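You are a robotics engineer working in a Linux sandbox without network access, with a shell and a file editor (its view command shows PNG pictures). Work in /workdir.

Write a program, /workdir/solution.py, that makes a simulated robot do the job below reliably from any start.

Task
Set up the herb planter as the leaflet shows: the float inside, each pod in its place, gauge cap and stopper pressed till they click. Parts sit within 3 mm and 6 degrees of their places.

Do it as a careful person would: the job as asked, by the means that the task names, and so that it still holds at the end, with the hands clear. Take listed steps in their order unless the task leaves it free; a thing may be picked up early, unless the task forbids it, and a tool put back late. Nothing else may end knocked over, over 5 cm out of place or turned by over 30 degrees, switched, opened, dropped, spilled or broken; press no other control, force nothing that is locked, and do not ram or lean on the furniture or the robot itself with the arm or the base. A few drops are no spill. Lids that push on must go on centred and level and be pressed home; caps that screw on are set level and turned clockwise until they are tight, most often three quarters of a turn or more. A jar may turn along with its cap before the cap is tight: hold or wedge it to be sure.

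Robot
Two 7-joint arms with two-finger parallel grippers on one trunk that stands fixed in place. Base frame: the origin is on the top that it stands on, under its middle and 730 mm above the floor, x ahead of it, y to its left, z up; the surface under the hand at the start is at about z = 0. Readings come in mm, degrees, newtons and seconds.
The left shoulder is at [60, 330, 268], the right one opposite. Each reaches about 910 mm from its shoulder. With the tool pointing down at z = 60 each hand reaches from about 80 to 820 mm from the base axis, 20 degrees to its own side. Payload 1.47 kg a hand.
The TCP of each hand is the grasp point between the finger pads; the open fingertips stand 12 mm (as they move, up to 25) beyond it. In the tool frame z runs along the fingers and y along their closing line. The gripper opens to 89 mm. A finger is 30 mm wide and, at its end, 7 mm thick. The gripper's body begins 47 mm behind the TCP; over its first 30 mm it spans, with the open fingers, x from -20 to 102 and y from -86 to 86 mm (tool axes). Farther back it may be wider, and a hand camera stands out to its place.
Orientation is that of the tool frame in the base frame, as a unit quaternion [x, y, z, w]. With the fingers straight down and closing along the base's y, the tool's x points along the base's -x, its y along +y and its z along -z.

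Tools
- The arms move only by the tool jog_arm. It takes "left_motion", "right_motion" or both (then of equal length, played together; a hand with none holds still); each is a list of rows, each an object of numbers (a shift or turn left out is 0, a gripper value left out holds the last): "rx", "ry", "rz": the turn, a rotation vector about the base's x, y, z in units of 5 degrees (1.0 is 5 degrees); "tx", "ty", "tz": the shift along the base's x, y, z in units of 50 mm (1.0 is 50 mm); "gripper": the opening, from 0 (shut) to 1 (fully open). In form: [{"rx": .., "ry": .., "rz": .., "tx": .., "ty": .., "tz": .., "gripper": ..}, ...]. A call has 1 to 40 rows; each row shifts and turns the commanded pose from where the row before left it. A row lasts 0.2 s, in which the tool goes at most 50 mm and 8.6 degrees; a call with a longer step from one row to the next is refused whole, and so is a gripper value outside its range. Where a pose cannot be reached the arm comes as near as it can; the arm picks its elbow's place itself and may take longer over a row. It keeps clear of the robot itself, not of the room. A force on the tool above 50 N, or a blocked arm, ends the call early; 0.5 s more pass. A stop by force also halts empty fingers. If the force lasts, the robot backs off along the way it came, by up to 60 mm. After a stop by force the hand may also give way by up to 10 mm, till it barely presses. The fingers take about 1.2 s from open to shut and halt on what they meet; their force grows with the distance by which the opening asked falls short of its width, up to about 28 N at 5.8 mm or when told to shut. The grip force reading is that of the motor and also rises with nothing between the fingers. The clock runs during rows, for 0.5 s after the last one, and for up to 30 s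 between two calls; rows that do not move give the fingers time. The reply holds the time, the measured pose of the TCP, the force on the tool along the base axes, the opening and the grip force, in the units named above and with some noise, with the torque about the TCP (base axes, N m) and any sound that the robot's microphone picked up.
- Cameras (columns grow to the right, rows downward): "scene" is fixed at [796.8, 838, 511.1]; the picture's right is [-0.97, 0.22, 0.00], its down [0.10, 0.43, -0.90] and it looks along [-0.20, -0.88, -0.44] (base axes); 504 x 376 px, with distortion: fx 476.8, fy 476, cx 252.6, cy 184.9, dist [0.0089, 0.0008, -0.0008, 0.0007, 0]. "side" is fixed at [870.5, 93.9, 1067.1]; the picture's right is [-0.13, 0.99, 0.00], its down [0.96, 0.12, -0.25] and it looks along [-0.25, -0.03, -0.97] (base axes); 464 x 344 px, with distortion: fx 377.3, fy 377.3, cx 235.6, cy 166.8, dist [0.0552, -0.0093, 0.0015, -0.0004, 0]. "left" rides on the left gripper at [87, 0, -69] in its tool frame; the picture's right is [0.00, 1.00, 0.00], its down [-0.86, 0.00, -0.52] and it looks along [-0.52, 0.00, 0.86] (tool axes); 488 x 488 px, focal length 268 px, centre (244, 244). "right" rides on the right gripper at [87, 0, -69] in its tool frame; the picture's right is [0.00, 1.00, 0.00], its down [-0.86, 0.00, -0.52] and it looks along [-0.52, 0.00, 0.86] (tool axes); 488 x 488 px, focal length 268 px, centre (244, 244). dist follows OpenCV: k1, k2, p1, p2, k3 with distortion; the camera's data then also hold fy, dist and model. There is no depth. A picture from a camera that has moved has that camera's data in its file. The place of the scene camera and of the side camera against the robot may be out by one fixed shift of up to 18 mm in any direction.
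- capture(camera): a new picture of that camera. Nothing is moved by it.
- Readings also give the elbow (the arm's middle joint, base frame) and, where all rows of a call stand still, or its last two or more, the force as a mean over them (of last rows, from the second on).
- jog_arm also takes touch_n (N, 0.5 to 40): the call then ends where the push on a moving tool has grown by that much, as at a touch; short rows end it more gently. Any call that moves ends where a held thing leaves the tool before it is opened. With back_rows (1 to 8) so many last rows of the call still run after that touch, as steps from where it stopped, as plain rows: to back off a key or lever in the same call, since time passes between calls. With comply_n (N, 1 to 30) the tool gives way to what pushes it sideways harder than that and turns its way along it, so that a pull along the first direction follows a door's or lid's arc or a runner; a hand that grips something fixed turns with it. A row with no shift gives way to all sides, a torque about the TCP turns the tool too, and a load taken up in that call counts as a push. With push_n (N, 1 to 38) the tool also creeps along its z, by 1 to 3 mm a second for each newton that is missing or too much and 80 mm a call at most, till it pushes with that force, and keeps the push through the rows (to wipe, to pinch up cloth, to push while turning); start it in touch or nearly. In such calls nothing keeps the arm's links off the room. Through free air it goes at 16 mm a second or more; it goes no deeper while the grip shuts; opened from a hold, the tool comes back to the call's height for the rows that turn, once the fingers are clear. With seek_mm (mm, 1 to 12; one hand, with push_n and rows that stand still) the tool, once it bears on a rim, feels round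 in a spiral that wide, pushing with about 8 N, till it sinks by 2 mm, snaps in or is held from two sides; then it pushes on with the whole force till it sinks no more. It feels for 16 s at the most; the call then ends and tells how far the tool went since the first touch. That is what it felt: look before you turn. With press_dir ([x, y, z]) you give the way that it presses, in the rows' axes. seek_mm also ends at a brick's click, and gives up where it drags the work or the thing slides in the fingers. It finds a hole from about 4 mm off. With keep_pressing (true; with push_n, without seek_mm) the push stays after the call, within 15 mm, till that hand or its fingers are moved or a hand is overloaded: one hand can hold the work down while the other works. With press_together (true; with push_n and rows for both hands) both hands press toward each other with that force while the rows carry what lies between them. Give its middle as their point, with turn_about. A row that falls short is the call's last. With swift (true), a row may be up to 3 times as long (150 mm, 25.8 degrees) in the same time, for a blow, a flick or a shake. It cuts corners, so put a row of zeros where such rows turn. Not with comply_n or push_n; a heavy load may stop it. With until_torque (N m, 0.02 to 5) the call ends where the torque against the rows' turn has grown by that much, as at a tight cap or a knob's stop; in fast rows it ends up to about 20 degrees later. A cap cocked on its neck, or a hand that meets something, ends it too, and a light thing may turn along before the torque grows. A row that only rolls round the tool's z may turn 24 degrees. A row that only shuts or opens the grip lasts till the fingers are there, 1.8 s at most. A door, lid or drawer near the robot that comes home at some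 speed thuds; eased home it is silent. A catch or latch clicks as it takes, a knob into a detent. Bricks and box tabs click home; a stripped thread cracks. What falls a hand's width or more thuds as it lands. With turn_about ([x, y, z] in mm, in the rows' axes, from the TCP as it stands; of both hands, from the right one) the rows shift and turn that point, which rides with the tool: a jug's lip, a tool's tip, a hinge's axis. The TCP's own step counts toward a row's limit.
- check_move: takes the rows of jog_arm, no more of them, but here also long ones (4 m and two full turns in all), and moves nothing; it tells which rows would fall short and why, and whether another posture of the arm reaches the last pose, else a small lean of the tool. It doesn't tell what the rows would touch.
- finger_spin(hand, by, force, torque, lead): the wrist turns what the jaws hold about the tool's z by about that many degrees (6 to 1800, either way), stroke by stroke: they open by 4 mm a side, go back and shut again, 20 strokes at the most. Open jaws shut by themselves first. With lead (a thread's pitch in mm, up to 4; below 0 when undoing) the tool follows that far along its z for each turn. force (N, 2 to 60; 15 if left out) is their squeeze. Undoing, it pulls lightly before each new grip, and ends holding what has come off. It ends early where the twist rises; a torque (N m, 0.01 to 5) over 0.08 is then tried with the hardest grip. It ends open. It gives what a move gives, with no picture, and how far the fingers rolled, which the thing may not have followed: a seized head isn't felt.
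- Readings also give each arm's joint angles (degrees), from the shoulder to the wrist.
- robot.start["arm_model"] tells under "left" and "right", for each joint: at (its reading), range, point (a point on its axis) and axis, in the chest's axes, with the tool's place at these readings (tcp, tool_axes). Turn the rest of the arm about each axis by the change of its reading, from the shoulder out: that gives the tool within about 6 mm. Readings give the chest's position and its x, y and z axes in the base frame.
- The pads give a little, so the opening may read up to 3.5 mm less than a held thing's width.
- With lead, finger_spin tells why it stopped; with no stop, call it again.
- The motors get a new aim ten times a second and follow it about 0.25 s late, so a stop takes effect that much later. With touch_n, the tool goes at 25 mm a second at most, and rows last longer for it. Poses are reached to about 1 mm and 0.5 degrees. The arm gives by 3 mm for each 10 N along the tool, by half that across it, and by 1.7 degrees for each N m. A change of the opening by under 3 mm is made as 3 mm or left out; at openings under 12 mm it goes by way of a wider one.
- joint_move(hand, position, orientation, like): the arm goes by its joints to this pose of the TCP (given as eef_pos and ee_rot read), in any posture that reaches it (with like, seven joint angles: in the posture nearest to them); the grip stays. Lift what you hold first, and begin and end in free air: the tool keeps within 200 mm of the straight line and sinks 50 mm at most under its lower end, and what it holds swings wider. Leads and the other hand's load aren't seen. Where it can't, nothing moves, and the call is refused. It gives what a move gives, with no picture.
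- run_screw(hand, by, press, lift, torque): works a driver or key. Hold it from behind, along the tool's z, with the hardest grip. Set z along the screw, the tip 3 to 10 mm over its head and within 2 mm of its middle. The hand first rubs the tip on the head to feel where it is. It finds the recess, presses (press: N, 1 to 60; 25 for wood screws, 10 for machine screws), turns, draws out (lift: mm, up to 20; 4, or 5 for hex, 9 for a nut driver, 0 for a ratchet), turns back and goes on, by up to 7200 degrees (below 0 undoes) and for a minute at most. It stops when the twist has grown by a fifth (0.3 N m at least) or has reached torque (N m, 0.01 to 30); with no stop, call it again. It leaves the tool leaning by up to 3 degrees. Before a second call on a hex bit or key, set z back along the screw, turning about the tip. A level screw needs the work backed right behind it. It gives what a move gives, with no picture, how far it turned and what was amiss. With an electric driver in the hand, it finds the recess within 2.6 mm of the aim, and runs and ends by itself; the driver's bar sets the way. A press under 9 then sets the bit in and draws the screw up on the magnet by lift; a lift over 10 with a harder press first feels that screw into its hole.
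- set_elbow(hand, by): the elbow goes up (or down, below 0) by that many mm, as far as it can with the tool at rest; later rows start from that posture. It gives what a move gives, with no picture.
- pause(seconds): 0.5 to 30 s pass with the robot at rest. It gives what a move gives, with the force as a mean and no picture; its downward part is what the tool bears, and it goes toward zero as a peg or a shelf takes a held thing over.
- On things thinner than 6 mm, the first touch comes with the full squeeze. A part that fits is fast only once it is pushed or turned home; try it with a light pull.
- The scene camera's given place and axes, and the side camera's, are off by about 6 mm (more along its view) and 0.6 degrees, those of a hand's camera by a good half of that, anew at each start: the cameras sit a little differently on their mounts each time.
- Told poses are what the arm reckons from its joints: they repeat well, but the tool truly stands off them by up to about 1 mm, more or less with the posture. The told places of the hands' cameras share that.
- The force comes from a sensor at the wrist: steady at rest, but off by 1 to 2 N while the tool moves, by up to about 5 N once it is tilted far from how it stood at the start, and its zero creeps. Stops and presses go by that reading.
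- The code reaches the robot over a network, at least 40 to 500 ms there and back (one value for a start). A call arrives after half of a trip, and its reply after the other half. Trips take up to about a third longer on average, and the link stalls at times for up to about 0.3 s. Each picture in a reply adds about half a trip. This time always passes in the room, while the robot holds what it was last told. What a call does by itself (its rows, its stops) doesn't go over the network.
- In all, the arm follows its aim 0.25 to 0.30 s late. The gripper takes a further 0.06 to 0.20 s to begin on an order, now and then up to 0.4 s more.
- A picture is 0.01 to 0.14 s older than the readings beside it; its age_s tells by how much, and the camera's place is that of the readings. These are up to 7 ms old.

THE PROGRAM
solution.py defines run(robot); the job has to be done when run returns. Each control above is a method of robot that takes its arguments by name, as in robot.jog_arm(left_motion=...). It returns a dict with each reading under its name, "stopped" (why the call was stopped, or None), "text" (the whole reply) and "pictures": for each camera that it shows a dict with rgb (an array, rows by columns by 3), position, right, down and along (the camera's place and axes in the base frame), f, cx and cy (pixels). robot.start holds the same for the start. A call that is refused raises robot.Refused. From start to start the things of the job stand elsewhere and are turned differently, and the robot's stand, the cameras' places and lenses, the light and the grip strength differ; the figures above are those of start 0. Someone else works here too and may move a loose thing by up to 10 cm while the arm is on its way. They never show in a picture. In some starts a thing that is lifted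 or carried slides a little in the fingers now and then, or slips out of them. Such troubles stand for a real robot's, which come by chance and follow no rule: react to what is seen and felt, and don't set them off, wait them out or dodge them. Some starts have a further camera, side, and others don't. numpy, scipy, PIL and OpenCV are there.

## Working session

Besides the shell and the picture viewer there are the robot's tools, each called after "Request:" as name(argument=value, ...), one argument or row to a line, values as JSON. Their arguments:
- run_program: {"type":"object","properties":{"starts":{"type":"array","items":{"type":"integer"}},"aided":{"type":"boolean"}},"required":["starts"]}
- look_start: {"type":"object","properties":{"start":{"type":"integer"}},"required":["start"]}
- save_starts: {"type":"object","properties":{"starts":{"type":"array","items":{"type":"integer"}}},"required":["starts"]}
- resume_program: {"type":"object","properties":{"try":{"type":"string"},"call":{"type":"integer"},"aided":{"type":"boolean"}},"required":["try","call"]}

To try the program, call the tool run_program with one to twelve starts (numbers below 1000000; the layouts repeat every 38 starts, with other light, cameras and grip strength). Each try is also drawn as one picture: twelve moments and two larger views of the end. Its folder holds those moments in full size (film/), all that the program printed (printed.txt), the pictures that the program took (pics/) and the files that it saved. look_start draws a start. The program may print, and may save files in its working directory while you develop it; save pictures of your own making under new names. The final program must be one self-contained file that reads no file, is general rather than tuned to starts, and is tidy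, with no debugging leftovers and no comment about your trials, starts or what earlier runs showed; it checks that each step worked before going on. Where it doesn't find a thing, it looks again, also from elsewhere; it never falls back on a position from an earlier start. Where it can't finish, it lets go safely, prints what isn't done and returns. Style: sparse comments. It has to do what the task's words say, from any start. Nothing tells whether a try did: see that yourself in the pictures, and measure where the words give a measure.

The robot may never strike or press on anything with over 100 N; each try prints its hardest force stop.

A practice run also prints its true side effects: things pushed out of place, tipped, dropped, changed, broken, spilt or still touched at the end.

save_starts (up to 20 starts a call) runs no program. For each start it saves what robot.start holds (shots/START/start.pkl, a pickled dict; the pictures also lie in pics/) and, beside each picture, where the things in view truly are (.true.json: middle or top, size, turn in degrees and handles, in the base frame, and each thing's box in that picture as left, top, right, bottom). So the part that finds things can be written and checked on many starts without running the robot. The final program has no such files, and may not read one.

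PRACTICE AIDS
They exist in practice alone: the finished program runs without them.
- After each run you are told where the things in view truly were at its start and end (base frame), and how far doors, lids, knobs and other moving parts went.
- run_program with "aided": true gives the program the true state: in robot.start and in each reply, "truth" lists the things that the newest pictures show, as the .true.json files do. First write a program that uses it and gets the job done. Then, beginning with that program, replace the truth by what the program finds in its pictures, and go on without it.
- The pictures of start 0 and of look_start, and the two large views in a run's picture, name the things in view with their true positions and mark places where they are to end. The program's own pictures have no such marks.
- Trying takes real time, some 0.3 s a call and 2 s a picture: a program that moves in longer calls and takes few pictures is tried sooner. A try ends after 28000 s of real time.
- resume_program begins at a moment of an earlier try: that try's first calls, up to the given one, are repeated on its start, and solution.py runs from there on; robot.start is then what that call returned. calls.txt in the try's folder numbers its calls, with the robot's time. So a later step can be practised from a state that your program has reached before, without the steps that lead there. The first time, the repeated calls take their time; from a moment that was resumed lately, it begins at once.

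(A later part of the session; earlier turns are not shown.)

```bash
cd /workdir && cat src/c_arms.py src/d_scene.py
```

```text
# ---------------------------------------------------------------- the arms

OPEN, ELBOW_STRAIGHT = 89, 0.72


class Setback(Exception):
    """A step went wrong in a way that a fresh look and another try may mend."""


def heading(v):
    return np.degrees(np.arctan2(v[..., 1], v[..., 0]))


def wrap(degrees):
    return (degrees + 180) % 360 - 180


def attitude(yaw, lean=0):
    """Fingers down and the camera on the side toward yaw; a lean points the fingers toward that side."""
    return turn(EZ * yaw) @ turn(EY * -lean) @ turn(EX * 180)


class Chain:
    """An arm's kinematics, for many postures at once, in radians."""

    def __init__(self, model, chest):
        self.zero, self.range = np.radians(model['at']), np.radians(model['range'])
        self.points, self.axes = chest.apply(model['point']), unit(np.array(model['axis'])) @ chest.R.T
        self.tool = chest @ Pose(model['tcp'], Rotation.from_matrix(np.array(model['tool_axes']).T).as_matrix())
        self.skews = np.array([np.cross(ALL, axis) for axis in self.axes])

    def forward(self, q):
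        d = (q - self.zero)[..., None, None]
        turns = ALL + np.sin(d) * self.skews + (1 - np.cos(d)) * (self.skews @ self.skews)
        R, shift, points, axes = np.tile(ALL, (len(q), 1, 1)), 0, [], []
        for k in range(7):
            points.append(R @ self.points[k] + shift)
            axes.append(R @ self.axes[k])
            R = R @ turns[:, k]
            shift = points[-1] - R @ self.points[k]
        return R @ self.tool.p + shift, R @ self.tool.R, np.stack(points, 1), np.stack(axes, 1)

    def inverse(self, poses, q, rounds, ease=np.ones(7)):
        """The postures nearest to q for these poses, and which of them are sound."""
        p, R, ease = np.array([pose.p for pose in poses]), np.array([pose.R for pose in poses]), np.array(ease)
        for _ in range(rounds):
            p0, R0, points, axes = self.forward(q)
            miss = np.c_[(p - p0) / 300, Rotation.from_matrix(R @ R0.transpose(0, 2, 1)).as_rotvec()]
            J = np.concatenate([np.cross(axes, p0[:, None] - points) / 300, axes], 2) * ease[:, None]
            step = (J @ np.linalg.solve(J.transpose(0, 2, 1) @ J + 1e-4 * np.eye(6), miss[..., None]))[..., 0] * ease
            q = q + step * np.minimum(1, 0.3 / (abs(step).max(1, keepdims=True) + 1e-9))
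        free = ((q > self.range[:, 0] + 0.08) & (q < self.range[:, 1] - 0.08)).all(1)
        return q, free & (np.linalg.norm(miss, axis=1) < 3e-3) & (q[:, 3] > ELBOW_STRAIGHT)

    def links(self, q):
        """The tool's poses, and the middles of balls, 58 mm in radius, that stand for shoulder, forearm and wrist."""
        p, R, points, axes = self.forward(q)
        shoulder = [points[:, 1] + axes[:, 1] * side for side in (-90, 90)]
        forearm = list(np.linspace(points[:, 3], points[:, 4], 5))
        return [Pose(*pose) for pose in zip(p, R)], np.vstack([*shoulder, *forearm, p - R[..., 2] * 235])


class Arm:
    def __init__(self, robot, readings, side):
        self.robot, self.readings, self.side = robot, readings, side
        self.mirror = 1 if side == 'right' else -1
        chest = Pose(readings['chest position'], Rotation.from_matrix(np.array(readings['chest axes']).T).as_matrix())
        self.chain, self.camera = Chain(readings['arm_model'][side], chest), Camera()
        self.shoulder, self.clicked = self.chain.points[0], False
        self.rest = Pose((400, -450 * self.mirror, 290), attitude(0, 10))

    def reading(self, name):
        return np.array(self.readings[f'{self.side}_{name}'], float)

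    @property
    def pose(self):
        return Pose(self.reading('eef_pos'), Rotation.from_quat(self.reading('ee_rot')).as_matrix())

    @property
    def joints(self):
        return np.radians(self.reading('joint angles'))

    @property
    def width(self):
        return float(self.reading('gripper_width'))

    def twist(self, pose):
        """How far the camera's side is turned from pointing away from the shoulder."""
        return wrap(heading(pose.R[:, 1]) + 90 - heading(pose.p - self.shoulder))

    def postures(self, poses):
        """The plainest postures; the shoulder stays turned inward, which keeps its housing off the leaflet."""
        seeds = [(np.radians(max(15, self.mirror * heading(pose.p - self.shoulder))), 0.5, 0, 1.4, 0, 1.2,
                  -self.mirror * np.radians(self.twist(pose))) for pose in poses]
        q, sound = self.chain.inverse(poses, np.array(seeds), 30, ease=(0.3, 1, 1, 1, 1, 1, 1))
        return q, sound & np.array([self.mirror * pose.p[1] < 260 for pose in poses])

    def leg(self, start, end, pace=1.0):
        """The poses of a straight move, one for each row; the wrist turns the way that keeps it off its stop."""
        spin = self.twist(end) - self.twist(start) + heading(end.p - self.shoulder) - heading(start.p - self.shoulder)
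        rest = turn_of(turn(EZ * -spin) @ end.R @ start.R.T)
        length = max(np.linalg.norm(end.p - start.p) / 45, (abs(spin) + np.linalg.norm(rest)) / 8) / pace
        n = int(np.ceil(length + 0.01))
        return [Pose(start.p + (end.p - start.p) * t, turn(EZ * spin * t) @ turn(rest * t) @ start.R)
                for t in np.arange(1, n + 1) / n]

    def track(self, q, stops):
        """The postures along straight moves through the stops, or None where the arm could not follow."""
        postures = [q[None]]
        for start, end in zip(stops, stops[1:]):
            for pose in self.leg(start, end):
                q, sound = self.chain.inverse([pose], postures[-1], 4)
                if not sound[0]:
                    return None
                postures.append(q)
        return np.vstack(postures)

    def call(self, control, **arguments):
        try:
            reply = getattr(self.robot, control)(**arguments)
        except self.robot.Refused as refusal:
            raise Setback(f'{control} was refused: {refusal}') from None
        self.readings.update(reply)
        self.clicked |= 'snap' in str(reply.get('heard'))
        return reply

    def jog(self, rows, **options):
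        return self.call('jog_arm', **{self.side + '_motion': rows}, **options)['stopped']

    def rows(self, stops, pace):
        rows, last = [], self.pose
        for stop in stops:
            for pose in self.leg(last, stop, pace):
                step = np.r_[(pose.p - last.p) / 50, turn_of(pose.R @ last.R.T) / 5]
                rows.append(dict(zip(('tx', 'ty', 'tz', 'rx', 'ry', 'rz'), step.tolist())))
                last = pose
            rows.append({'tz': 0.0})
        return rows

    def move(self, *stops, pace=1.0, within=2):
        for _ in range(3):
            rows = self.rows(stops, pace) + [{'tz': 0.0}]
            for k in range(0, len(rows), 40):
                if self.jog(rows[k:k + 40]):
                    raise Setback(f'the {self.side} arm stopped: {self.readings["stopped"]}')
            stops = stops[-1:]
            if np.linalg.norm(self.pose.p - stops[0].p) < within:
                return
        raise Setback(f'the {self.side} arm fell short')

    def feel(self, stop, force, pace):
        """Moves toward a pose until something is touched, and tells whether it was."""
        stopped = self.jog(self.rows([stop], pace)[:40], touch_n=force)
        if stopped and 'left the tool' in stopped:
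            raise Setback('the load has slipped out')
        return bool(stopped)

    def push(self, force):
        """Presses down; the direction makes up for the arm's uneven give, which would drag the work sideways."""
        way = unit(-EZ - 0.4 * unit((self.pose.p - self.shoulder) * (1, 1, 0)))
        self.jog([{'tz': 0.0}] * 8, push_n=force, press_dir=way.tolist())

    def grip(self, width):
        if abs(width - self.width) > 1.5:
            self.jog([{'gripper': float(np.clip(width / OPEN, 0, 1))}])
            self.jog([{'tz': 0.0}])

    def repose(self, pose):
        """Goes to a pose in free air by the joints, ending in the plainest posture."""
        q = np.degrees(self.postures([pose])[0][0])
        if self.call('joint_move', hand=self.side, position=pose.p.tolist(), like=q.tolist(),
                     orientation=Rotation.from_matrix(pose.R).as_quat().tolist())['stopped']:
            raise Setback(f'the {self.side} arm stopped: {self.readings["stopped"]}')

    def look(self):
        data = self.call('capture', camera=self.side)['pictures'][self.side]
        return Picture(data, self.camera, self.pose, self.width)


# ---------------------------------------------------------------- finding things

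CELL = 3
AREA = grid(np.arange(220, 821, CELL), np.arange(-600, 601, CELL), [0])[:, :, 0]
FAIR, FIRM, SURE = 0.27, 0.45, 0.6


def balance(camera, pictures):
    """Takes a camera's colour cast from the mat, which fills much of its pictures."""
    chroma = np.vstack([p.chroma[:280:4, ::4][p.light[:280:4, ::4] > 4] for p in pictures]) - MAT_CHROMA
    for spread in np.geomspace(0.05, 0.02, 20):
        weight = np.exp(-0.5 * ((chroma - camera.cast) ** 2).sum(1) / spread ** 2) + 1e-12
        camera.cast = weight @ chroma / weight.sum()


def find_slab(shape, colour, pictures, foot, cut, top, others=()):
    """Finds a flat thing by its colour at height top and its section at height cut, either way round."""
    like = colour_at(pictures, colour, AREA + EZ * (foot + top), others)[0][::2, ::2].astype('f4')
    side = np.arange(-(shape.size // 6) - 4, shape.size // 6 + 5) * 2 * CELL
    best = (-1,)
    for yaw in range(0, 360, 5):
        distance = shape.distance(flat(0, 0, 0, yaw).local(grid(side, side, [cut])[:, :, 0]))
        inside, around = distance < 0, (distance > 3) & (distance < 22)
        score = cv2.filter2D(like, -1, inside / inside.sum() - around / around.sum(), borderType=cv2.BORDER_CONSTANT)
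        best = max(best, (score.max(), *AREA[::2, ::2].reshape(-1, 3)[score.argmax(), :2], yaw))
    _, x, y, yaw = best
    return [fit(Thing(shape, flat(x, y, foot, yaw + flip)), pictures, FLAT, others, reaches=(12, 7, 4, 2))
            for flip in (0, 180)]


def find_leaflet(pictures):
    page = Pose((0, 0, 2), turn(EX * 62))
    probes = (('white', 1, grid(np.linspace(-200, 200, 9), [6], [0])),
              ('white', 1, grid([-200, -180], [30, 60, 90], [0])),
              ('green', 1, grid([16, 42, 89, 136, 185], [21, 72], [0])),
              ('white', -1, grid(np.linspace(-200, 200, 7), [-16], [0])),
              ('white', -1, grid([-222, 222], [20, 60, 100], [0])))
    places = grid(np.arange(230, 450, 7), np.arange(-300, 301, 10), [0]).reshape(-1, 1, 3)
    best = (-9,)
    for yaw in range(55, 126, 5):
        pose = flat(0, 0, 0, yaw) @ page
        score = sum(sign * colour_at(pictures, colour, places + pose.apply(X.reshape(-1, 3)))[0].mean(1)
                    for colour, sign, X in probes)
        best = max(best, (score.max(), *places[score.argmax(), 0], yaw))
    return fit(Thing(LEAFLET, flat(*best[1:]) @ page), pictures, FLAT, reaches=(12, 7, 4, 2))


def read_leaflet(leaflet, pictures):
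    """The pods in the order, from the gauge's end, of the leaflet's view from above."""
    ring = disc(10, 1.5)
    ring = ring[np.linalg.norm(ring, axis=1) > 6]
    match = np.zeros((3, 3))
    for picture, (k, x) in itertools.product(pictures, enumerate((65, 112.5, 160))):
        X = leaflet.pose.apply(ring + (x, 46, 0))
        chroma = sample(picture.chroma.astype('f4'), picture.project(X[picture.shows(X)])) - picture.camera.cast
        hues = np.array([HUES[pod.mark[0]][0] for pod in PODS])
        match[k] += ramp(np.linalg.norm(chroma, axis=1), 0.1, 0.3) @ ramp(
            abs(wrap(heading(chroma)[:, None] - hues)), 30, 10)
    order = max(itertools.permutations(range(3)), key=lambda order: match[range(3), order].sum())
    return [PODS[k] for k in order] if match[range(3), order].min() > 5 else None


def find_table(pictures, mat, leaflet):
    """Which cells of the area lie on the table and not under the leaflet."""
    warm = sum(colour_at(pictures, colour, AREA)[0] for colour in ('mat', 'wood'))
    on_mat = mat.distance(AREA + EZ) < 0
    labels = cv2.connectedComponents(((cv2.blur(warm, (9, 9)) > 0.5) | on_mat).astype('u1'))[1]
    cells = np.argwhere(labels == labels[on_mat][0])[:, ::-1].astype('i4')
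    table = cv2.fillConvexPoly(np.zeros(warm.shape, 'u1'), cv2.convexHull(cells), 1) > 0
    page = leaflet.pose.local(AREA)
    return table & ((abs(page[..., 0]) > 212) | (page[..., 1] < -3))


def blobs(image, radius):
    """The cells at which an image has patches of about this radius, the roundest and clearest first."""
    smooth = cv2.GaussianBlur(image, (0, 0), 0.7 * radius)
    xx, xy, yy = (cv2.Sobel(smooth, -1, k, 2 - k, scale=radius ** 2 / 4) for k in (2, 1, 0))
    height = -(xx + yy) / 2
    peaks = np.argwhere((height == cv2.dilate(height, np.ones((9, 9), 'u1'))) & (height > 0.03))
    return sorted(map(tuple, peaks), key=(0.7 * np.hypot((xx - yy) / 2, xy) - height).__getitem__)


def best_views(thing, pictures, others, count, share=0.0):
    """The pictures that show most of a thing, and largest."""
    X = thing.cloud[::7]

    def worth(picture):
        seen = picture.shows(X, others).mean()
        return (seen > share) * seen ** 2 / np.linalg.norm(picture.pose.p - thing.middle)

    ranked = sorted(((worth(picture), k) for k, picture in enumerate(pictures)), reverse=True)[:count]
    return [pictures[k] for value, k in ranked if value > 0.4 * ranked[0][0]]


def resting(part, place, ground, tilt, yaw):
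    """The part at rest with its mark over a place and its top tipped toward yaw."""
    R = turn(EZ * yaw) @ turn(EY * tilt)
    p = place - R[:, 2] * (part.mark[1] if part.mark else 0)
    return Thing(part, Pose((p[0], p[1], ground - (part.cloud @ R[2]).min()), R))


def rest_tilt(thing):
    return min(thing.shape.tilts, key=lambda tilt: abs(tilt - thing.tilt))


class Scene:
    """What is known of the things on the table."""

    def __init__(self):
        self.mat = self.rack = self.leaflet = self.tank = self.table = None
        self.steps, self.loose, self.fitted = assembly(PODS), [], {}

    @property
    def things(self):
        return [t for t in (self.rack, self.leaflet, self.tank, *self.fitted.values(), *self.loose) if t]

    @property
    def planter(self):
        return self.fitted.get(DECK_STEP, self.tank)

    def around(self, thing):
        return [t for t in self.things if t is not thing]

    def seat(self, k):
        step = self.steps[k]
        return Thing(step.part, self.tank.pose @ Pose((*step.at, step.height)))

    def missing(self, part):
        return sum(step.part is part for step in self.steps) - sum(t.shape is part for t in self.things)

    def ground(self, X, others):
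        """The height of the surface on which something at these places would rest."""
        z = np.zeros(X.shape[:-1])
        for thing in (self.mat, *others):
            if thing and thing.shape in TOPS:
                top = thing.pose.p[2] + TOPS[thing.shape]
                z = np.maximum(z, top * (thing.distance(X * (1, 1, 0) + EZ * (top - 1)) < 0))
        return z

    def air_under(self, thing, others):
        X = thing.cloud
        return (X[:, 2] - self.ground(X + unit(thing.middle - X) * 3, others)).min()

    def tipped(self, thing, toward, tilt, others):
        """The thing tipped toward a heading and let down onto the ground."""
        axis = turn(EZ * toward) @ turn(EY * tilt) @ EZ
        thing = thing.at(thing.pose.turned(swing(thing.pose.axis, axis), thing.middle))
        return thing.at(thing.pose.shifted(-EZ * self.air_under(thing, others)))

    def prop(self, thing, pictures, others):
        """Fits a part at any tilt, borne by the ground or by another thing."""
        free = fit(thing, pictures, (4, 4, 3, 8, 8, 8), others, reaches=(8, 6, 4, 2))
        air = self.air_under(free, others)
        if air > 2 and min(other.distance(free.cloud).min() for other in others) < 2:
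            return free
        return fit(free.at(free.pose.shifted(-EZ * air)), pictures, (3, 3, 0.1, 3, 3, 3), others)

    def settle(self, thing, pictures, others):
        """Fits a part as resting squarely, and also as propped on something; the first is preferred."""
        square = thing
        for reaches in ((5, 3), (3, 2)):
            square = self.tipped(square, heading(square.pose.axis), rest_tilt(thing), others)
            square = fit(square, pictures, FLAT, others, reaches=reaches)
        X, starts = square.cloud, [thing]
        ground = self.ground(X, others)
        if ground.min() == ground.max() and square.quality > SURE:
            return square
        if ground.min() < ground.max() and rest_tilt(thing) == 0:
            starts.append(self.tipped(square, heading((ground.mean() - ground) @ (X - square.middle)), 14, others))
        return max([square, *[self.prop(start, pictures, others) for start in starts]],
                   key=lambda t: t.quality + 0.04 * (t is square))

    def guesses(self, part, pictures, count, others):
        """Resting poses of the part at the places where its colour stands out, and in seats that it could be in."""
        colour, _, radius = part.mark
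        ground = self.ground(AREA, others)
        for tilt in part.tilts:
            X = AREA + EZ * (ground + resting(part, EZ * 0, 0, tilt, 0).pose.apply(EZ * part.mark[1])[2])[..., None]
            like = colour_at(pictures, colour, X, [self.leaflet])[0] * self.table
            cells = [cell for cell in blobs(like, radius / CELL)
                     if all(other.distance(X[cell]) > radius * 0.6 or other.shape in TOPS for other in others)]
            for cell in cells[:count]:
                yield [resting(part, X[cell], ground[cell], tilt, yaw)
                       for yaw in (range(0, 360, 20) if 0 < tilt < 180 else [0])]
        for k, step in enumerate(self.steps):
            if DECK_STEP in self.fitted and k not in self.fitted and step.part.hold == part.hold:
                yield [Thing(part, self.seat(k).pose)]

    def search(self, part, pictures):
        """Looks for the missing parts of this kind."""
        others, found = self.things, []
        for guesses in self.guesses(part, pictures, self.missing(part) + 4, others):
            views = best_views(guesses[0], pictures, others, 4)
            rough = [slide(guess, views[:3], disc(21 if len(guesses) == 1 else 10, 1.5), others) for guess in guesses]
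            for guess in sorted(rough, key=lambda t: -t.quality)[:2]:
                if guess.quality > 0.3 * FAIR:
                    found.append(self.settle(guess, views, others))
        for thing in sorted(found, key=lambda t: 0.08 * t.tilt / 180 - t.quality):
            apart = all(t.distance(thing.cloud).min() > -5 and np.linalg.norm(t.middle - thing.middle) > 15
                        for t in self.loose)
            if self.missing(part) and thing.quality > FAIR and apart:
                self.loose.append(thing)

    def find_mat(self, pictures):
        def wood(mat):
            X = mat.pose.apply(grid(np.linspace(-85, 85, 12), [-20, 20], [RACK_TOP]) + (*RACK_AT, 0))
            return colour_at(pictures, 'wood', X)[0].mean()

        self.mat = max(find_slab(MAT, 'mat', pictures, 0, 4, MAT_TOP), key=wood)
        self.rack = Thing(RACK, self.mat.pose)

    def find_tank(self, pictures):
        def ring(tank):
            return slide(Thing(RING, tank.pose), pictures, disc(4, 1), [tank], creases=True).quality

        return max(find_slab(TANK, 'white', pictures, MAT_TOP, 2, TANK_TOP, [self.leaflet]), key=ring)

    def find_deck(self, pictures, heights):
        decks = [deck for z in heights
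                 for deck in find_slab(DECK, 'green', pictures, z, DECK_TOP - 1, DECK_TOP, [self.leaflet])]
        return max(decks, key=lambda deck: deck.quality)

    def move_planter(self, found):
        """Takes a fit of the planter as its place, and tells whether it was good enough for that."""
        if found.quality > FIRM:
            self.tank.pose = flat(*found.pose.p[:2], MAT_TOP, heading(found.pose.R[:, 0]))
            for k, thing in self.fitted.items():
                thing.pose = self.seat(k).pose
        return found.quality > FIRM

    def check_planter(self, pictures, *loads):
        others = [*self.around(self.planter), *loads]
        return any(self.move_planter(fit(self.planter, pictures, FLAT, others, reaches=reaches))
                   for reaches in ((5, 3, 2), (16, 12, 7, 4, 2)))

    def sits(self, thing, k):
        """Whether a part is in the seat of step k; a round part's turn doesn't count."""
        seat, pose = self.seat(k), thing.pose
        if thing.shape is not DECK:
            pose = Pose(pose.p, swing(EZ, pose.axis) @ seat.pose.R)
        off = thing.at(pose).cloud - seat.cloud
        return np.linalg.norm(off.mean(0)) < 3.5 and abs(off[:, 2]).max() < 3.2 and abs(off).max() < 6

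    def on_planter(self, thing):
        return (abs(self.tank.pose.local(thing.cloud)[:, :2]) < self.tank.shape.high[:2]).all(1).any()

    def refresh(self, pictures):
        """Refits the loose parts that the pictures show well, seeks those that have left, and tells if all are found."""
        count, gone = len(self.loose), []
        for thing in list(self.loose):
            others = self.around(thing)
            near = [p for p in pictures if np.linalg.norm(p.pose.p - thing.middle) < 420]
            views = best_views(thing, near, others, 3, share=0.65)
            if views:
                found = self.settle(thing, views, others)
                thing.pose, thing.quality = found.pose, found.quality
                if found.quality < (FIRM if thing.shape is DECK else FAIR):
                    self.loose.remove(thing)
                    gone.append(thing.shape)
        for part in gone:
            if part is not DECK:
                self.search(part, pictures)
        return len(self.loose) >= count

    def take_stock(self, pictures):
        """Brings everything up to date from pictures of the whole table."""
        deck_height = self.seat(DECK_STEP).pose.p[2]
        self.refresh(pictures)
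        if self.missing(DECK):
            deck = self.find_deck(pictures, (MAT_TOP, deck_height))
            self.loose += [deck] if deck.quality > FAIR else []
        if not self.check_planter(pictures):
            self.move_planter(self.find_tank(pictures) if self.planter is self.tank
                              else self.find_deck(pictures, [deck_height]))
        for part in (STOPPER, *PODS, FLOAT, POT, CAP, DOME):
            if self.missing(part):
                self.search(part, pictures)
```

```bash
cd /workdir && cat src/e_plan.py dev/wrap.py tmp/s1.py dev/off.py
```

```text
# ---------------------------------------------------------------- planning

LENS, SIGHT = np.array([87, 0, -69]), np.array([-0.36, 0, 0.93])
CORNERS = np.array(list(itertools.product((0, 1), repeat=3)))
CARRYING, EMPTY = 15, 35
TIGHT, ROOMY = 2.5, 7

# The tool's pose on a thing, the thing in the tool's frame, and the direction from which the hand comes.
Grip = namedtuple('Grip', 'pose load width opening way cost')
Transfer = namedtuple('Transfer', 'arm grip goal place final')


def nearest(arms, point):
    return min(arms, key=lambda arm: np.linalg.norm(arm.shoulder - point))


def hand_corners(pose, width):
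    boxes = gripper_boxes(width)
    return pose.apply(np.where(CORNERS[:, None], boxes[:, 1], boxes[:, 0]).reshape(-1, 3))


def holds(thing):
    """Grips from above for setting a part in; the deck is held by the web between two wells."""
    tip, width, most = thing.shape.hold
    centre, yaws = ((-17, 0), (90, 270)) if thing.shape is DECK else ((0, 0), range(0, 360, 15))
    for yaw, lean in itertools.product(yaws, np.linspace(0, most, 2 + most // 12)):
        R = attitude(yaw, lean)
        tool = Pose((*centre, tip + 15 * np.sin(np.radians(lean))) - R[:, 2] * fingertip(width), R)
        for margin in (20, 10):
            yield Grip(thing.pose @ tool, thing.at(tool.inverse), width, width + margin, thing.pose.axis,
                       lean / 40 + (20 - margin) / 8)


def pinches(thing):
    """Grips across a lying or upturned part, at leans that leave room to turn it over."""
    height, width = thing.shape.pinch
    sides = [(heading(thing.pose.axis), roll) for roll in (0, -8, 8)]
    for yaw, roll in sides if thing.tilt < 150 else [(yaw, 0) for yaw in range(0, 360, 30)]:
        frame = turn(EZ * yaw) @ turn(EX * roll)
        rolled = Pose(thing.pose.p, turn(thing.pose.axis * roll) @ turn(EZ * yaw) @ turn(EY * thing.tilt))
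        for side, lean, x, depth in itertools.product((0, 180), (0, 15) if roll else (-20, 0, 20, 38, 45, 52, 59),
                                                      (-8, -4, 0, 4, 8), (5, 7.5, 10, 16)):
            R = frame @ attitude(side, lean)
            tool = Pose(rolled.apply(EZ * height) - R @ (x, 0, fingertip(width) - depth), R)
            for margin in (18, 10):
                yield Grip(tool, thing.at(tool.inverse @ rolled), width, width + margin, frame[:, 2],
                           abs(x) / 25 + (16 - depth) / 16 + abs(roll) / 16 + (18 - margin) / 8)


def poised(grip):
    """The pose from which the fingers come down on a thing."""
    top = (grip.pose.apply(grip.load.cloud) @ grip.way).max()
    return grip.pose.shifted(grip.way * (top + 10 - (hand_corners(grip.pose, grip.opening) @ grip.way).min()))


def shortfall(grip, goal):
    """How far above a goal the load must be let go, so that the hand stays higher than the load's foot."""
    pose = goal.pose @ grip.load.pose.inverse
    if angle(pose.axis, -EZ) > 62:
        return np.inf
    return goal.cloud[:, 2].min() + 2 - hand_corners(pose, grip.width)[:, 2].min()


class Planner:
    """Chooses grips, views and routes that keep the arm clear of everything but the thing that it handles."""

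    def __init__(self, scene, handled=None, whim=0.0):
        self.scene, self.others, self.whim = scene, scene.around(handled), whim
        self.clouds = [thing.cloud for thing in self.others]
        self.relief = scene.ground(AREA, self.others).astype('f4')
        self.top = max([90] + [t.cloud[:, 2].max() for t in scene.things if t is not scene.leaflet])

    def headroom(self, pose, width):
        X = hand_corners(pose, width)
        return (X[:, 2] - sample(self.relief, (X - AREA[0, 0])[:, 1::-1] / CELL, cv2.INTER_NEAREST)).min()

    def gaps(self, pose, width, clouds):
        boxes = gripper_boxes(width).copy()
        boxes[:2, 1, 2] -= 2
        gaps = []
        for cloud in clouds:
            X = pose.local(cloud)
            X = X[(abs(X - (22, 0, -88)) < (100, 104, 130)).all(1)][:, None]
            outside = np.maximum(np.maximum(boxes[:, 0] - X, X - boxes[:, 1]), 0)
            gaps.append(np.sqrt((outside ** 2).sum(2).min(initial=400)))
        return np.array(gaps)

    def rate(self, arm, poses, widths, least=TIGHT):
        """The cost of each pose for a hand with these (shut, open) widths; infinite where it can't be taken."""
        postures, sound = arm.postures(poses)
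        costs = np.full(len(poses), np.inf)
        for k in np.flatnonzero(sound):
            pose, (shut, opening) = poses[k], widths[k]
            lean, twist = angle(pose.axis, -EZ), arm.twist(pose)
            if abs(twist) < 168 and self.headroom(pose, shut) > 1.5:
                gaps = self.gaps(pose, opening, self.clouds)
                if gaps.min(initial=20) > least:
                    costs[k] = (3 * (ramp(gaps, 16, 0) ** 2).sum() + (twist / 200) ** 2 + (lean / 60) ** 2
                                + ramp(postures[k, 3], 1.3, 0.7) + ramp(arm.mirror * pose.p[1], -50, 350))
        return costs + self.whim * np.random.random(len(poses))

    def above(self, pose, width, load=None):
        """The pose raised till the hand, and its load, would pass over everything but the leaflet."""
        lowest = hand_corners(pose, width)[:, 2].min()
        if load:
            lowest = min(lowest, pose.apply(load.cloud)[:, 2].min() + EMPTY - CARRYING)
        return pose.shifted(EZ * max(0, self.top + EMPTY - lowest))

    def margin(self, arm, postures, width, load=None):
        """How near the links come to anything, and the hand and its load to the leaflet."""
        poses, balls = arm.chain.links(postures)
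        margins = [balls[:, 2].min() - MAT_TOP - 58] + [thing.distance(balls).min() - 58 for thing in self.others]
        if self.scene.leaflet:
            page = [self.scene.leaflet.cloud]
            margins += [self.gaps(pose, width, page)[0] for pose in poses]
            margins += [self.scene.leaflet.distance(pose.apply(load.cloud)).min() for pose in poses if load]
        return min(margins)

    def roomiest(self, routes):
        """Of (margin, route) pairs, the first with ample room, or else the one with most."""
        best = TIGHT, None
        for margin, route in routes:
            if margin > 15:
                return route
            best = max(best, (margin, route), key=lambda pair: pair[0])
        return best[1]

    def carry(self, arm, q, start, end, grip):
        """Stops that lead a load up, across and to above the end; None where the arm can't do that."""
        z = max(self.above(pose, grip.width, grip.load).p[2] for pose in (start, end))
        a, b = (Pose((*pose.p[:2], z), pose.R) for pose in (start, end))
        middle = np.maximum((a.p + b.p) / 2, (520, -999, 0))

        def routes():
            for via in ([], [Pose(b.p, a.R)], [Pose(a.p, b.R)], [Pose(middle, a.R), Pose(middle, b.R)],
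                        [Pose((520, a.p[1], z), a.R)], [Pose((520, b.p[1], z), b.R)]):
                postures = arm.track(q, [start, a, *via, b, end])
                if postures is not None:
                    yield self.margin(arm, postures, grip.width, grip.load), [a, *via, b]

        return self.roomiest(routes())

    def hops(self, arm, end):
        """Poses for the joints to pass on the empty hand's way to a pose in free air."""
        def routes():
            for via in ([], *[[Pose((520, y, 300), attitude(heading(np.array([520, y, 0]) - arm.shoulder)))]
                              for y in (arm.pose.p[1], end.p[1], -200 * arm.mirror)]):
                q, sound = arm.postures([*via, end])
                q = np.vstack([np.linspace(a, b, 16) for a, b in zip([arm.joints, *q], q)])
                lowest = min(hand_corners(pose, OPEN)[:, 2].min() for pose in arm.chain.links(q)[0])
                if sound.all():
                    yield min(self.margin(arm, q, OPEN), lowest - self.top), [*via, end]

        return self.roomiest(routes())

    def come_down(self, arm, stops, width):
        """The posture at the last stop, if the empty hand can come down through them."""
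        stops = [self.above(stops[0], width), *stops]
        q, sound = arm.postures(stops[:1])
        postures = arm.track(q[0], stops) if sound[0] else None
        return postures[-1] if postures is not None and self.margin(arm, postures, width) > TIGHT else None

    def places(self, arm, grip, goals, least=TIGHT):
        """(cost, goal, tool pose) for setting a load on the goals, cheapest first."""
        if not goals:
            return []
        lift = max(0, shortfall(grip, goals[0]))
        poses = [(goal.pose @ grip.load.pose.inverse).shifted(EZ * lift) for goal in goals]
        costs = self.rate(arm, poses, [(grip.width, grip.width + 14)] * len(poses), least) + lift / 3
        costs += [np.linalg.norm(turn_of(pose.R @ grip.pose.R.T)) / 600 + np.linalg.norm(pose.p - grip.pose.p) / 1500
                  for pose in poses]
        return [(costs[k], goals[k], poses[k]) for k in np.argsort(costs) if costs[k] < np.inf]

    def transfers(self, arms, grips, goals, final, least=TIGHT):
        """Yields ways of bringing a thing to one of the goals, roughly the best first."""
        grips = [grip for grip in grips if goals and self.headroom(grip.pose, grip.width) > 1.5
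                 and shortfall(grip, goals[0]) < (1 if final else 7)]
        if not grips:
            return
        costs = np.array([self.rate(arm, [g.pose for g in grips], [(g.width, g.opening) for g in grips], least)
                          for arm in arms]) + [grip.cost for grip in grips]
        picks = [divmod(k, len(grips)) for k in np.argsort(costs, axis=None) if costs.flat[k] < np.inf]
        for batch in range(0, min(len(picks), 48), 8):
            options = [(costs[a, g] + cost, arms[a], grips[g], goal, place) for a, g in picks[batch:batch + 8]
                       for cost, goal, place in self.places(arms[a], grips[g], goals, least)[:3]]
            for _, arm, grip, goal, place in sorted(options, key=lambda option: option[0]):
                q = self.come_down(arm, [poised(grip), grip.pose], grip.opening) if goal in goals else None
                if q is not None and self.carry(arm, q, grip.pose, place, grip):
                    yield Transfer(arm, grip, goal, place, final)

    def spots(self, arms, part, tilt):
        """The part at rest on roomy spots in easy reach; if lying, with its foot away from the arm."""
        square = np.ones((21, 21), 'u1')
        level = cv2.dilate(self.relief, square) == cv2.erode(self.relief, square)
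        inland = cv2.erode(self.scene.table.astype('u1'), square, iterations=2) > 0
        X = (AREA + EZ * self.relief[..., None])[::5, ::5][(level & inland & (self.relief < MAT_TOP + 1))[::5, ::5]]
        room, goals = np.min([thing.distance(X + EZ * 12) for thing in self.others], 0) - part.size, []
        for arm, _ in itertools.product(arms, range(4)):
            reach = np.linalg.norm((X - arm.shoulder)[:, :2], axis=1)
            worth = np.where((room > 8) & (reach < 650), np.minimum(room, 60) - abs(reach - 530) / 6 + 3 * X[:, 2], -np.inf)
            if worth.max() > -np.inf:
                place = X[worth.argmax()]
                goals += [resting(part, place, place[2], tilt, heading(arm.shoulder - place) + yaw)
                          for yaw in (range(-60, 61, 30) if tilt else range(0, 360, 30))]
                room[np.linalg.norm(X - place, axis=1) < 90] = 0
        return goals

    def plan(self, arms, thing, seat, detours=2, gaps=(ROOMY, TIGHT)):
        """The next move of a thing: into its seat, or else to where it is nearer to that."""
        turns = [0] if thing.shape is DECK else range(0, 360, 20)
        seats = [seat.at(seat.pose @ flat(0, 0, 0, yaw)) for yaw in turns]
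        tilts, upright, upturned = thing.shape.tilts, thing.tilt < 35, thing.tilt > 150
        direct = next(self.transfers(arms, list(holds(thing)), seats, True), None) if upright else None
        if direct or not detours or not (upright or thing.shape.pinch):
            return direct
        grips = list(holds(thing) if upright else pinches(thing))
        next_tilts = tilts[:1] if upright else tilts[1:2] if upturned else tilts[:detours]
        for least, tilt in itertools.product(gaps, next_tilts):
            goals = self.spots(arms, thing.shape, tilt)
            for transfer in itertools.islice(self.transfers(arms, grips, goals, False, least), 6):
                if upturned or self.plan(arms, transfer.goal, seat, 1 if tilt else 0, [least + 2]):
                    return transfer
                goals.remove(transfer.goal)
        return None

    def clearing(self, arms, thing):
        """A loose neighbour that hems a thing in, with a move that takes it aside."""
        near = [t for t in self.scene.loose if t is not thing and t.distance(thing.middle) < 90]
        for other in sorted(near, key=lambda t: t.distance(thing.middle)):
            planner, upright = Planner(self.scene, other, self.whim), other.tilt < 35
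            goals = [goal for goal in planner.spots(arms, other.shape, rest_tilt(other))
                     if np.linalg.norm(goal.middle - thing.middle) > 130]
            for transfer in planner.transfers(arms, list(holds(other) if upright else pinches(other)), goals, False):
                return other, transfer
        return None, None

    def viewpoint(self, arm, target, twist, lean, distance):
        """A pose in free air that shows a point, as near as can be to the wished twist and lean."""
        poses = []
        for t, a in sorted(itertools.product(range(-140, 141, 20), (-10, 0, 10, 20, 30)),
                           key=lambda ta: abs(ta[0] - twist) + 2 * abs(ta[1] - lean)):
            R = attitude(heading(target - arm.shoulder) + t * arm.mirror, a)
            pose = Pose(target - R @ (SIGHT * distance + LENS), R)
            rise = self.above(pose, OPEN).p[2] - pose.p[2]
            poses.append(pose.shifted(R @ SIGHT * rise / (R @ SIGHT)[2]))
        for pose, q, sound in zip(poses, *arm.postures(poses)):
            if sound and self.margin(arm, q[None], OPEN) > 15:
                return pose
        return None


# ================= development wrapper (never part of the final program)
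import pickle, time, functools as _ft
np.set_printoptions(precision=1, suppress=True, linewidth=200)
_S = dict(n=0, tag='', job=None, truth=[], t0=time.time()); _LOG = []; _F = open('trace.txt', 'w')
_N = {'float': 'float', 'deck': 'deck', 'net pot': 'net pot', 'basil pod': 'purple', 'mint pod': 'yellow', 'thyme pod': 'orange', 'dome': 'dome', 'gauge cap': 'gauge', 'stopper': 'stopper', 'tank': 'tank'}
def _say(*a):
    print('%4d' % _S['n'], *a, file=_F, flush=True)
def _terr(t):
    c = [np.array(x['centre']) for x in _S['truth'] if _N.get(t.shape.name, '?') in x['name']]
    if not c: return ''
    d = min((t.middle - x for x in c), key=np.linalg.norm); return 'err%s' % d
def _th(t): return '%s@%s t%.0f q%.2f %s' % (t.shape.name, t.middle, t.tilt, t.quality, _terr(t))
< truncated 30 characters >e.name, t.pose.p.copy(), t.pose.R.copy(), t.quality, 'loose' if t in sc.loose else 'fixed') for t in sc.things + [sc.mat] if t]
_call = Arm.call
def _c(self, control, **kw):
    _S['n'] += 1; r = _call(self, control, **kw)
    if r.get('truth') and control == 'capture':
        names = {x['name'] for x in r['truth']}; _S['truth'] = r['truth'] + [x for x in _S['truth'] if x['name'] not in names]
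    if control == 'capture':
        j = _S['job']; h = j.holding
        _LOG.append(dict(n=_S['n'], hand=self.side, tool=(self.pose.p, self.pose.R), width=self.width, tag=_S['tag'], truth=r.get('truth'), mount=(self.camera.mount.p, self.camera.mount.R), cast=self.camera.cast, scene=_snap(j.scene), load=h and (h[1].load.shape.name, h[1].load.pose.p, h[1].load.pose.R)))
    elif r.get('stopped') or r.get('heard') or 'push_n' in kw:
        _say('   ', control, {k: v for k, v in kw.items() if k in ('touch_n', 'push_n', 'seek_mm')}, self.pose.p - (_S['place'].p if _S.get('place') else 0), 'F', self.reading('wrist_force'), 'w%.1f' % self.width, str(r.get('stopped')).replace('the force on the tool changed by as much as was asked', 'touch').split('; the comm')[0][:110], r.get('heard') or '')
    return r
Arm.call = _c
def _wrap(cls, name, before=None, after=None, tag=False):
    f = getattr(cls, name)
    @_ft.wraps(f)
    def g(self, *a, **k):
        old = _S['tag']
        if tag: _S['tag'] = name
        if before: before(self, *a, **k)
        try: r = f(self, *a, **k)
        except Setback as e:
            if name == 'act': _say('SETBACK', e)
            raise
        finally: _S['tag'] = old
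        if after: after(self, r, *a, **k)
        return r
    setattr(cls, name, g)
def _dump(j, *a):
    pickle.dump(_LOG, open('meta.pkl', 'wb')); pickle.dump(_MV, open('moves.pkl', 'wb'))
def _adv(j, k):
    _dump(j); _say('== step', k, j.scene.steps[k].part.name, 't=%.0f real %.0f cpu %.0f' % (j.arms[0].readings['t'], time.time() - _S['t0'], time.process_time()))
_wrap(Job, 'advance', _adv, tag=True)
_wrap(Job, 'get_bearings', None, lambda j, r: _say('bearings', [(a.camera.mount.p, turn_of(a.camera.mount.R)) for a in j.arms], *['\n       ' + _th(t) for t in j.scene.things]), tag=True)
_wrap(Job, 'recover', lambda j: _say('recover'), lambda j, r: _say('stock', *['\n       ' + _th(t) for t in j.scene.loose]), tag=True)
def _take(j, t, tr, P):
    pl = j.planner(t); g = tr.grip
    _say('take', _th(t), tr.arm.side, 'lean %.0f->%.0f twist %.0f->%.0f gap %.0f' % (angle(g.pose.axis, -EZ), angle(tr.place.axis, -EZ), tr.arm.twist(g.pose), tr.arm.twist(tr.place), pl.gaps(g.pose, g.opening, pl.clouds).min()), '' if tr.final else 'to %s t%.0f' % (tr.goal.middle, tr.goal.tilt))
_wrap(Job, 'take', _take, lambda j, r, t, tr, P: _say('    held w%.1f' % tr.arm.width, j.holding[1].load.pose.p - tr.grip.load.pose.p, 'q', np.degrees(tr.arm.joints).round()), tag=True)
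def _cl0(j): _S['l0'] = j.holding[1].load
def _cl1(j, r):
    a, g = j.holding; _say('    load q%.2f' % g.load.quality, 'd', g.load.pose.p - _S['l0'].pose.p, 'turn', turn_of(g.load.pose.R @ _S['l0'].pose.R.T), _terr(g.load.at(a.pose @ g.load.pose)))
_wrap(Job, 'check_load', _cl0, _cl1)
def _mp(sc, f): _say('    planter q%.2f' % f.quality, 'd', f.pose.p - sc.planter.pose.p, '%.2f' % turn_of(f.pose.R @ sc.planter.pose.R.T)[2], _terr(f)[:-1].rsplit(' ', 1)[0])
_wrap(Scene, 'move_planter', _mp)
def _lg(j):
    a, g = j.holding; k = _S.get('k'); t = g.load.at(a.pose @ g.load.pose)
    _say('    let go', t.pose.p - (j.scene.seat(k).pose.p if k is not None else 0), 'tilt %.1f' % t.tilt)
_wrap(Job, 'let_go', _lg)
_wrap(Job, 'set_in', lambda j, k, p: _S.update(k=k), lambda j, r, k, p: _S.update(k=None), tag=True)
_wrap(Job, 'set_down', lambda j, g, p: _S.update(k=None), tag=True)
_fit = fit
def fit(*a, **k):
    r = _fit(*a, **k)
    if _S['tag'] == 'confirm' and r.shape is not _S['job'].scene.planter.shape:
        s = _S['job'].scene.seat(_S['ck']); _say('    confirm q%.2f' % r.quality, r.middle - s.middle, 'tilt %.1f' % r.tilt, _terr(s))
    return r
_wrap(Job, 'confirm', lambda j, k: _S.update(ck=k), lambda j, r, k: r or _say('NOT SEATED'), tag=True)
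_wrap(Job, 'press', None, lambda j, r, k: _say('    pressed', j.clicked), tag=True)
_wrap(Job, 'survey', tag=True)
_wrap(Job, 'act')
_wrap(Job, 'inspect', lambda j: _say('== inspect'))
def _fi0(j, step, place): _S['place'] = place
_wrap(Job, 'feel_in', _fi0, lambda j, r, s, p: (_S.update(place=None), r or _say('NOT IN')))
_MV = []
def _mv0(a, *s, **k): _S['p0'] = a.pose.p
_wrap(Arm, 'move', _mv0, lambda a, r, *s, **k: _MV.append((_S['n'], a.side, _S['p0'], s[-1].p, a.pose.p, turn_of(a.pose.R @ s[-1].R.T))))
def _rf0(sc, P): _S['before'] = list(sc.loose)
def _rf1(sc, r, P):
    for t in _S['before']:
        if t not in sc.loose: _say('    GONE', _th(t))
    for t in sc.loose:
        if t not in _S['before']: _say('    NEW', _th(t))
_wrap(Scene, 'refresh', _rf0, _rf1)
_wrap(Job, '__init__', lambda j, r: _S.update(job=j))
_run = run
def run(robot):
    np.random.seed(1)
    try: _run(robot)
    finally:
        _dump(None); j = _S['job']; _say('end t=%.0f real %.0f cpu %.0f' % (j.arms[0].readings['t'], time.time() - _S['t0'], time.process_time()))
exec(open('dev/off.py').read())
def cases(runs):
    for run in runs:
        r=Run(run); ref=None
        for n,m in r.M.items():
            if m['load'] and m['tag']=='take': ref=n
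            elif m['load'] and ref: yield r,ref,n
            elif not m['load']: ref=None
def centred(r,n):
    m=r.M[n]; l=m['load']; t=Thing(ALLSH[l[0]],Pose(l[1],l[2]))
    y=t.pose.apply((-17,0,0) if t.shape is DECK else t.shape.middle)[1]
    return t.at(t.pose.shifted(-EY*y))
RUNS=sorted(os.path.basename(d) for d in glob.glob('runs/018_*'))
if __name__=='__main__':
    import collections; S=collections.defaultdict(list); I=[]
    for r,ref,n in cases(RUNS):
        L=centred(r,ref); p0,p=r.pic(ref),r.pic(n); sk=Sketch(L.at(p0.tool@L.pose),p0); t=Thing(sk,p.tool@L.pose)
        f=fit(t,[p],(2,.1,3,.05,4,.05),frame=p.tool.R,reaches=(3,2)); d=np.linalg.norm(L.at(f.pose).cloud-L.at(t.pose).cloud,axis=1).max()
        S[L.shape.name].append((f.quality,d,len(sk.found[0])))
        if len(S[L.shape.name])==3:
            for q in (p0,p):
                sk.size=L.shape.size*(.6 if L.shape is DECK else 1); sk.name=L.shape.name; I.append(draw(Thing(sk,q.tool@L.pose,f.quality),q,size=240,pad=1.4))
    for k,v in S.items(): v=np.array(v); print(k,len(v),'q',np.percentile(v[:,0],[0,10,50]),'d',np.percentile(v[:,1],[50,90,100]),'n',np.percentile(v[:,2],[0,50]))
    mont(I,'tmp/a.png',6)
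import sys,pickle,json,glob,time,os
sys.path.insert(0,'/workdir/dev')
for f in sorted(glob.glob('/workdir/src/[a-z]_*.py')): exec(compile(open(f).read(),f,'exec'))
from mont import mont
np.set_printoptions(precision=2,suppress=True,linewidth=170)
NOM=Pose([87,0,-69],np.array([[0,1,0],[-.8557,0,-.5175],[-.5175,0,.8557]]).T)
def mk(d,cam,width=None):
    told=Pose(d['position'],Rotation.from_matrix(np.array([d['right'],d['down'],d['along']]).T).as_matrix())
    p=Picture(d,cam,d.get('tool') or told@NOM.inverse,d['width'] if width is None else width); p.rgb=d['rgb']; p.tag=d.get('tag'); p.hand=d.get('hand'); return p
def pngpic(f,cam,width=89):
    d=json.load(open(f[:-4]+'.json')); d['rgb']=cv2.imread(f)[...,::-1].copy(); return mk(d,cam,width)
SH={'float':FLOAT,'deck':DECK,'net pot':POT,'purple':PODS[0],'yellow':PODS[1],'orange':PODS[2],'dome':DOME,'gauge':CAP,'stopper':STOPPER,'tank':TANK,'mat':MAT}
def true_things(truth):
    o=[]
    for t in truth:
        for k,s in SH.items():
            if k in t['name']:
                th=Thing(s,flat(*t['centre'][:2],t['foot_top_z'][0],t['yaw'])); th.t=t; o.append(th)
    return o
def dataset(s,run='007'):
    d=pickle.load(open(glob.glob(f'/workdir/runs/{run}_start{s}/data.pkl')[0],'rb')); cams={'left':Camera(),'right':Camera()}
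    return [mk(p,cams[p['hand']]) for p in d['pics']],cams,true_things(d['truth']),d
def draw(thing,pic,others=(),size=300,pad=1.25,gam=.7,more=()):
    c=pic.project(thing.middle); r=thing.shape.size*pic.f/pic.pose.local(thing.middle)[2]*pad; k=size/2/r
    M=np.array([[k,0,size/2-k*c[0]],[0,k,size/2-k*c[1]]])
    im=cv2.warpAffine(pic.rgb[...,::-1],M,(size,size),flags=cv2.INTER_CUBIC); im=(255*(im/255)**gam).astype('u1')
    for th in (thing,*more):
        o=Outline(th,pic,others)
        for uv,cr in zip(o.uv,o.crease):
            q=(uv*k+M[:,2])*16; cv2.circle(im,(int(q[0]),int(q[1])),14,(255,255,0) if cr else (0,255,0),-1,cv2.LINE_AA,4)
    cv2.putText(im,'%s %.2f'%(thing.shape.name,thing.quality),(2,12),0,.45,(0,0,255),1)
    return im
def logset(run,cams=None):
    L=pickle.load(open(f'/workdir/runs/{run}/log.pkl','rb')); cams=cams or {'left':Camera(),'right':Camera()}; P=[]
    for d in L:
        d=dict(d); d['tool']=Pose(*d['tool']); p=mk(d,cams[d['hand']]); p.truth=d.get('truth'); P.append(p)
    return P,cams
ALLSH={s.name:s for s in (MAT,RACK,LEAFLET,TANK,DECK,FLOAT,CAP,STOPPER,POT,DOME,*PODS)}
class Run:
    def __init__(s,run):
        s.dir=glob.glob(f'/workdir/runs/*{run}')[-1] if not os.path.isdir(f'/workdir/runs/{run}') else f'/workdir/runs/{run}'
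        s.M={m['n']:m for m in pickle.load(open(s.dir+'/meta.pkl','rb'))}; s.cams={}
        F=sorted((f for f in glob.glob(s.dir+'/pics/*.png') if not os.path.basename(f).startswith('000')),key=lambda f:int(os.path.basename(f).split('_')[0])); s.F=dict(zip(s.M,F))
    def pic(s,n,cam=None):
        m=s.M[n]; f=s.F[n][:-4]; d=json.load(open(f+'.json')); d['rgb']=cv2.imread(f+'.png')[...,::-1].copy(); d.update(tool=Pose(*m['tool']),width=m['width'],tag=m['tag'],hand=m['hand'])
        if cam is None:
            l=[x for x in s.M.values() if x['hand']==m['hand']][-1]; cam=s.cams.get(m['hand'])
            if cam is None: cam=s.cams[m['hand']]=Camera(); cam.mount=Pose(*l['mount']); cam.cast=l['cast']
        p=mk(d,cam); p.n=n; p.truth=m['truth']; return p
    def scene(s,n):
        sc=Scene(); k=0
        for name,p,R,q,kind in s.M[n]['scene']:
            t=Thing(ALLSH[name],Pose(p,R),q)
            if name in('mat','rack','leaflet','tank'): setattr(sc,name,t)
            elif kind=='loose': sc.loose.append(t)
            else: sc.fitted[k]=t; k+=1
        return sc
    def load(s,n):
        l=s.M[n]['load']; return l and Thing(ALLSH[l[0]],Pose(*s.M[n]['tool'])@Pose(l[1],l[2]))
```

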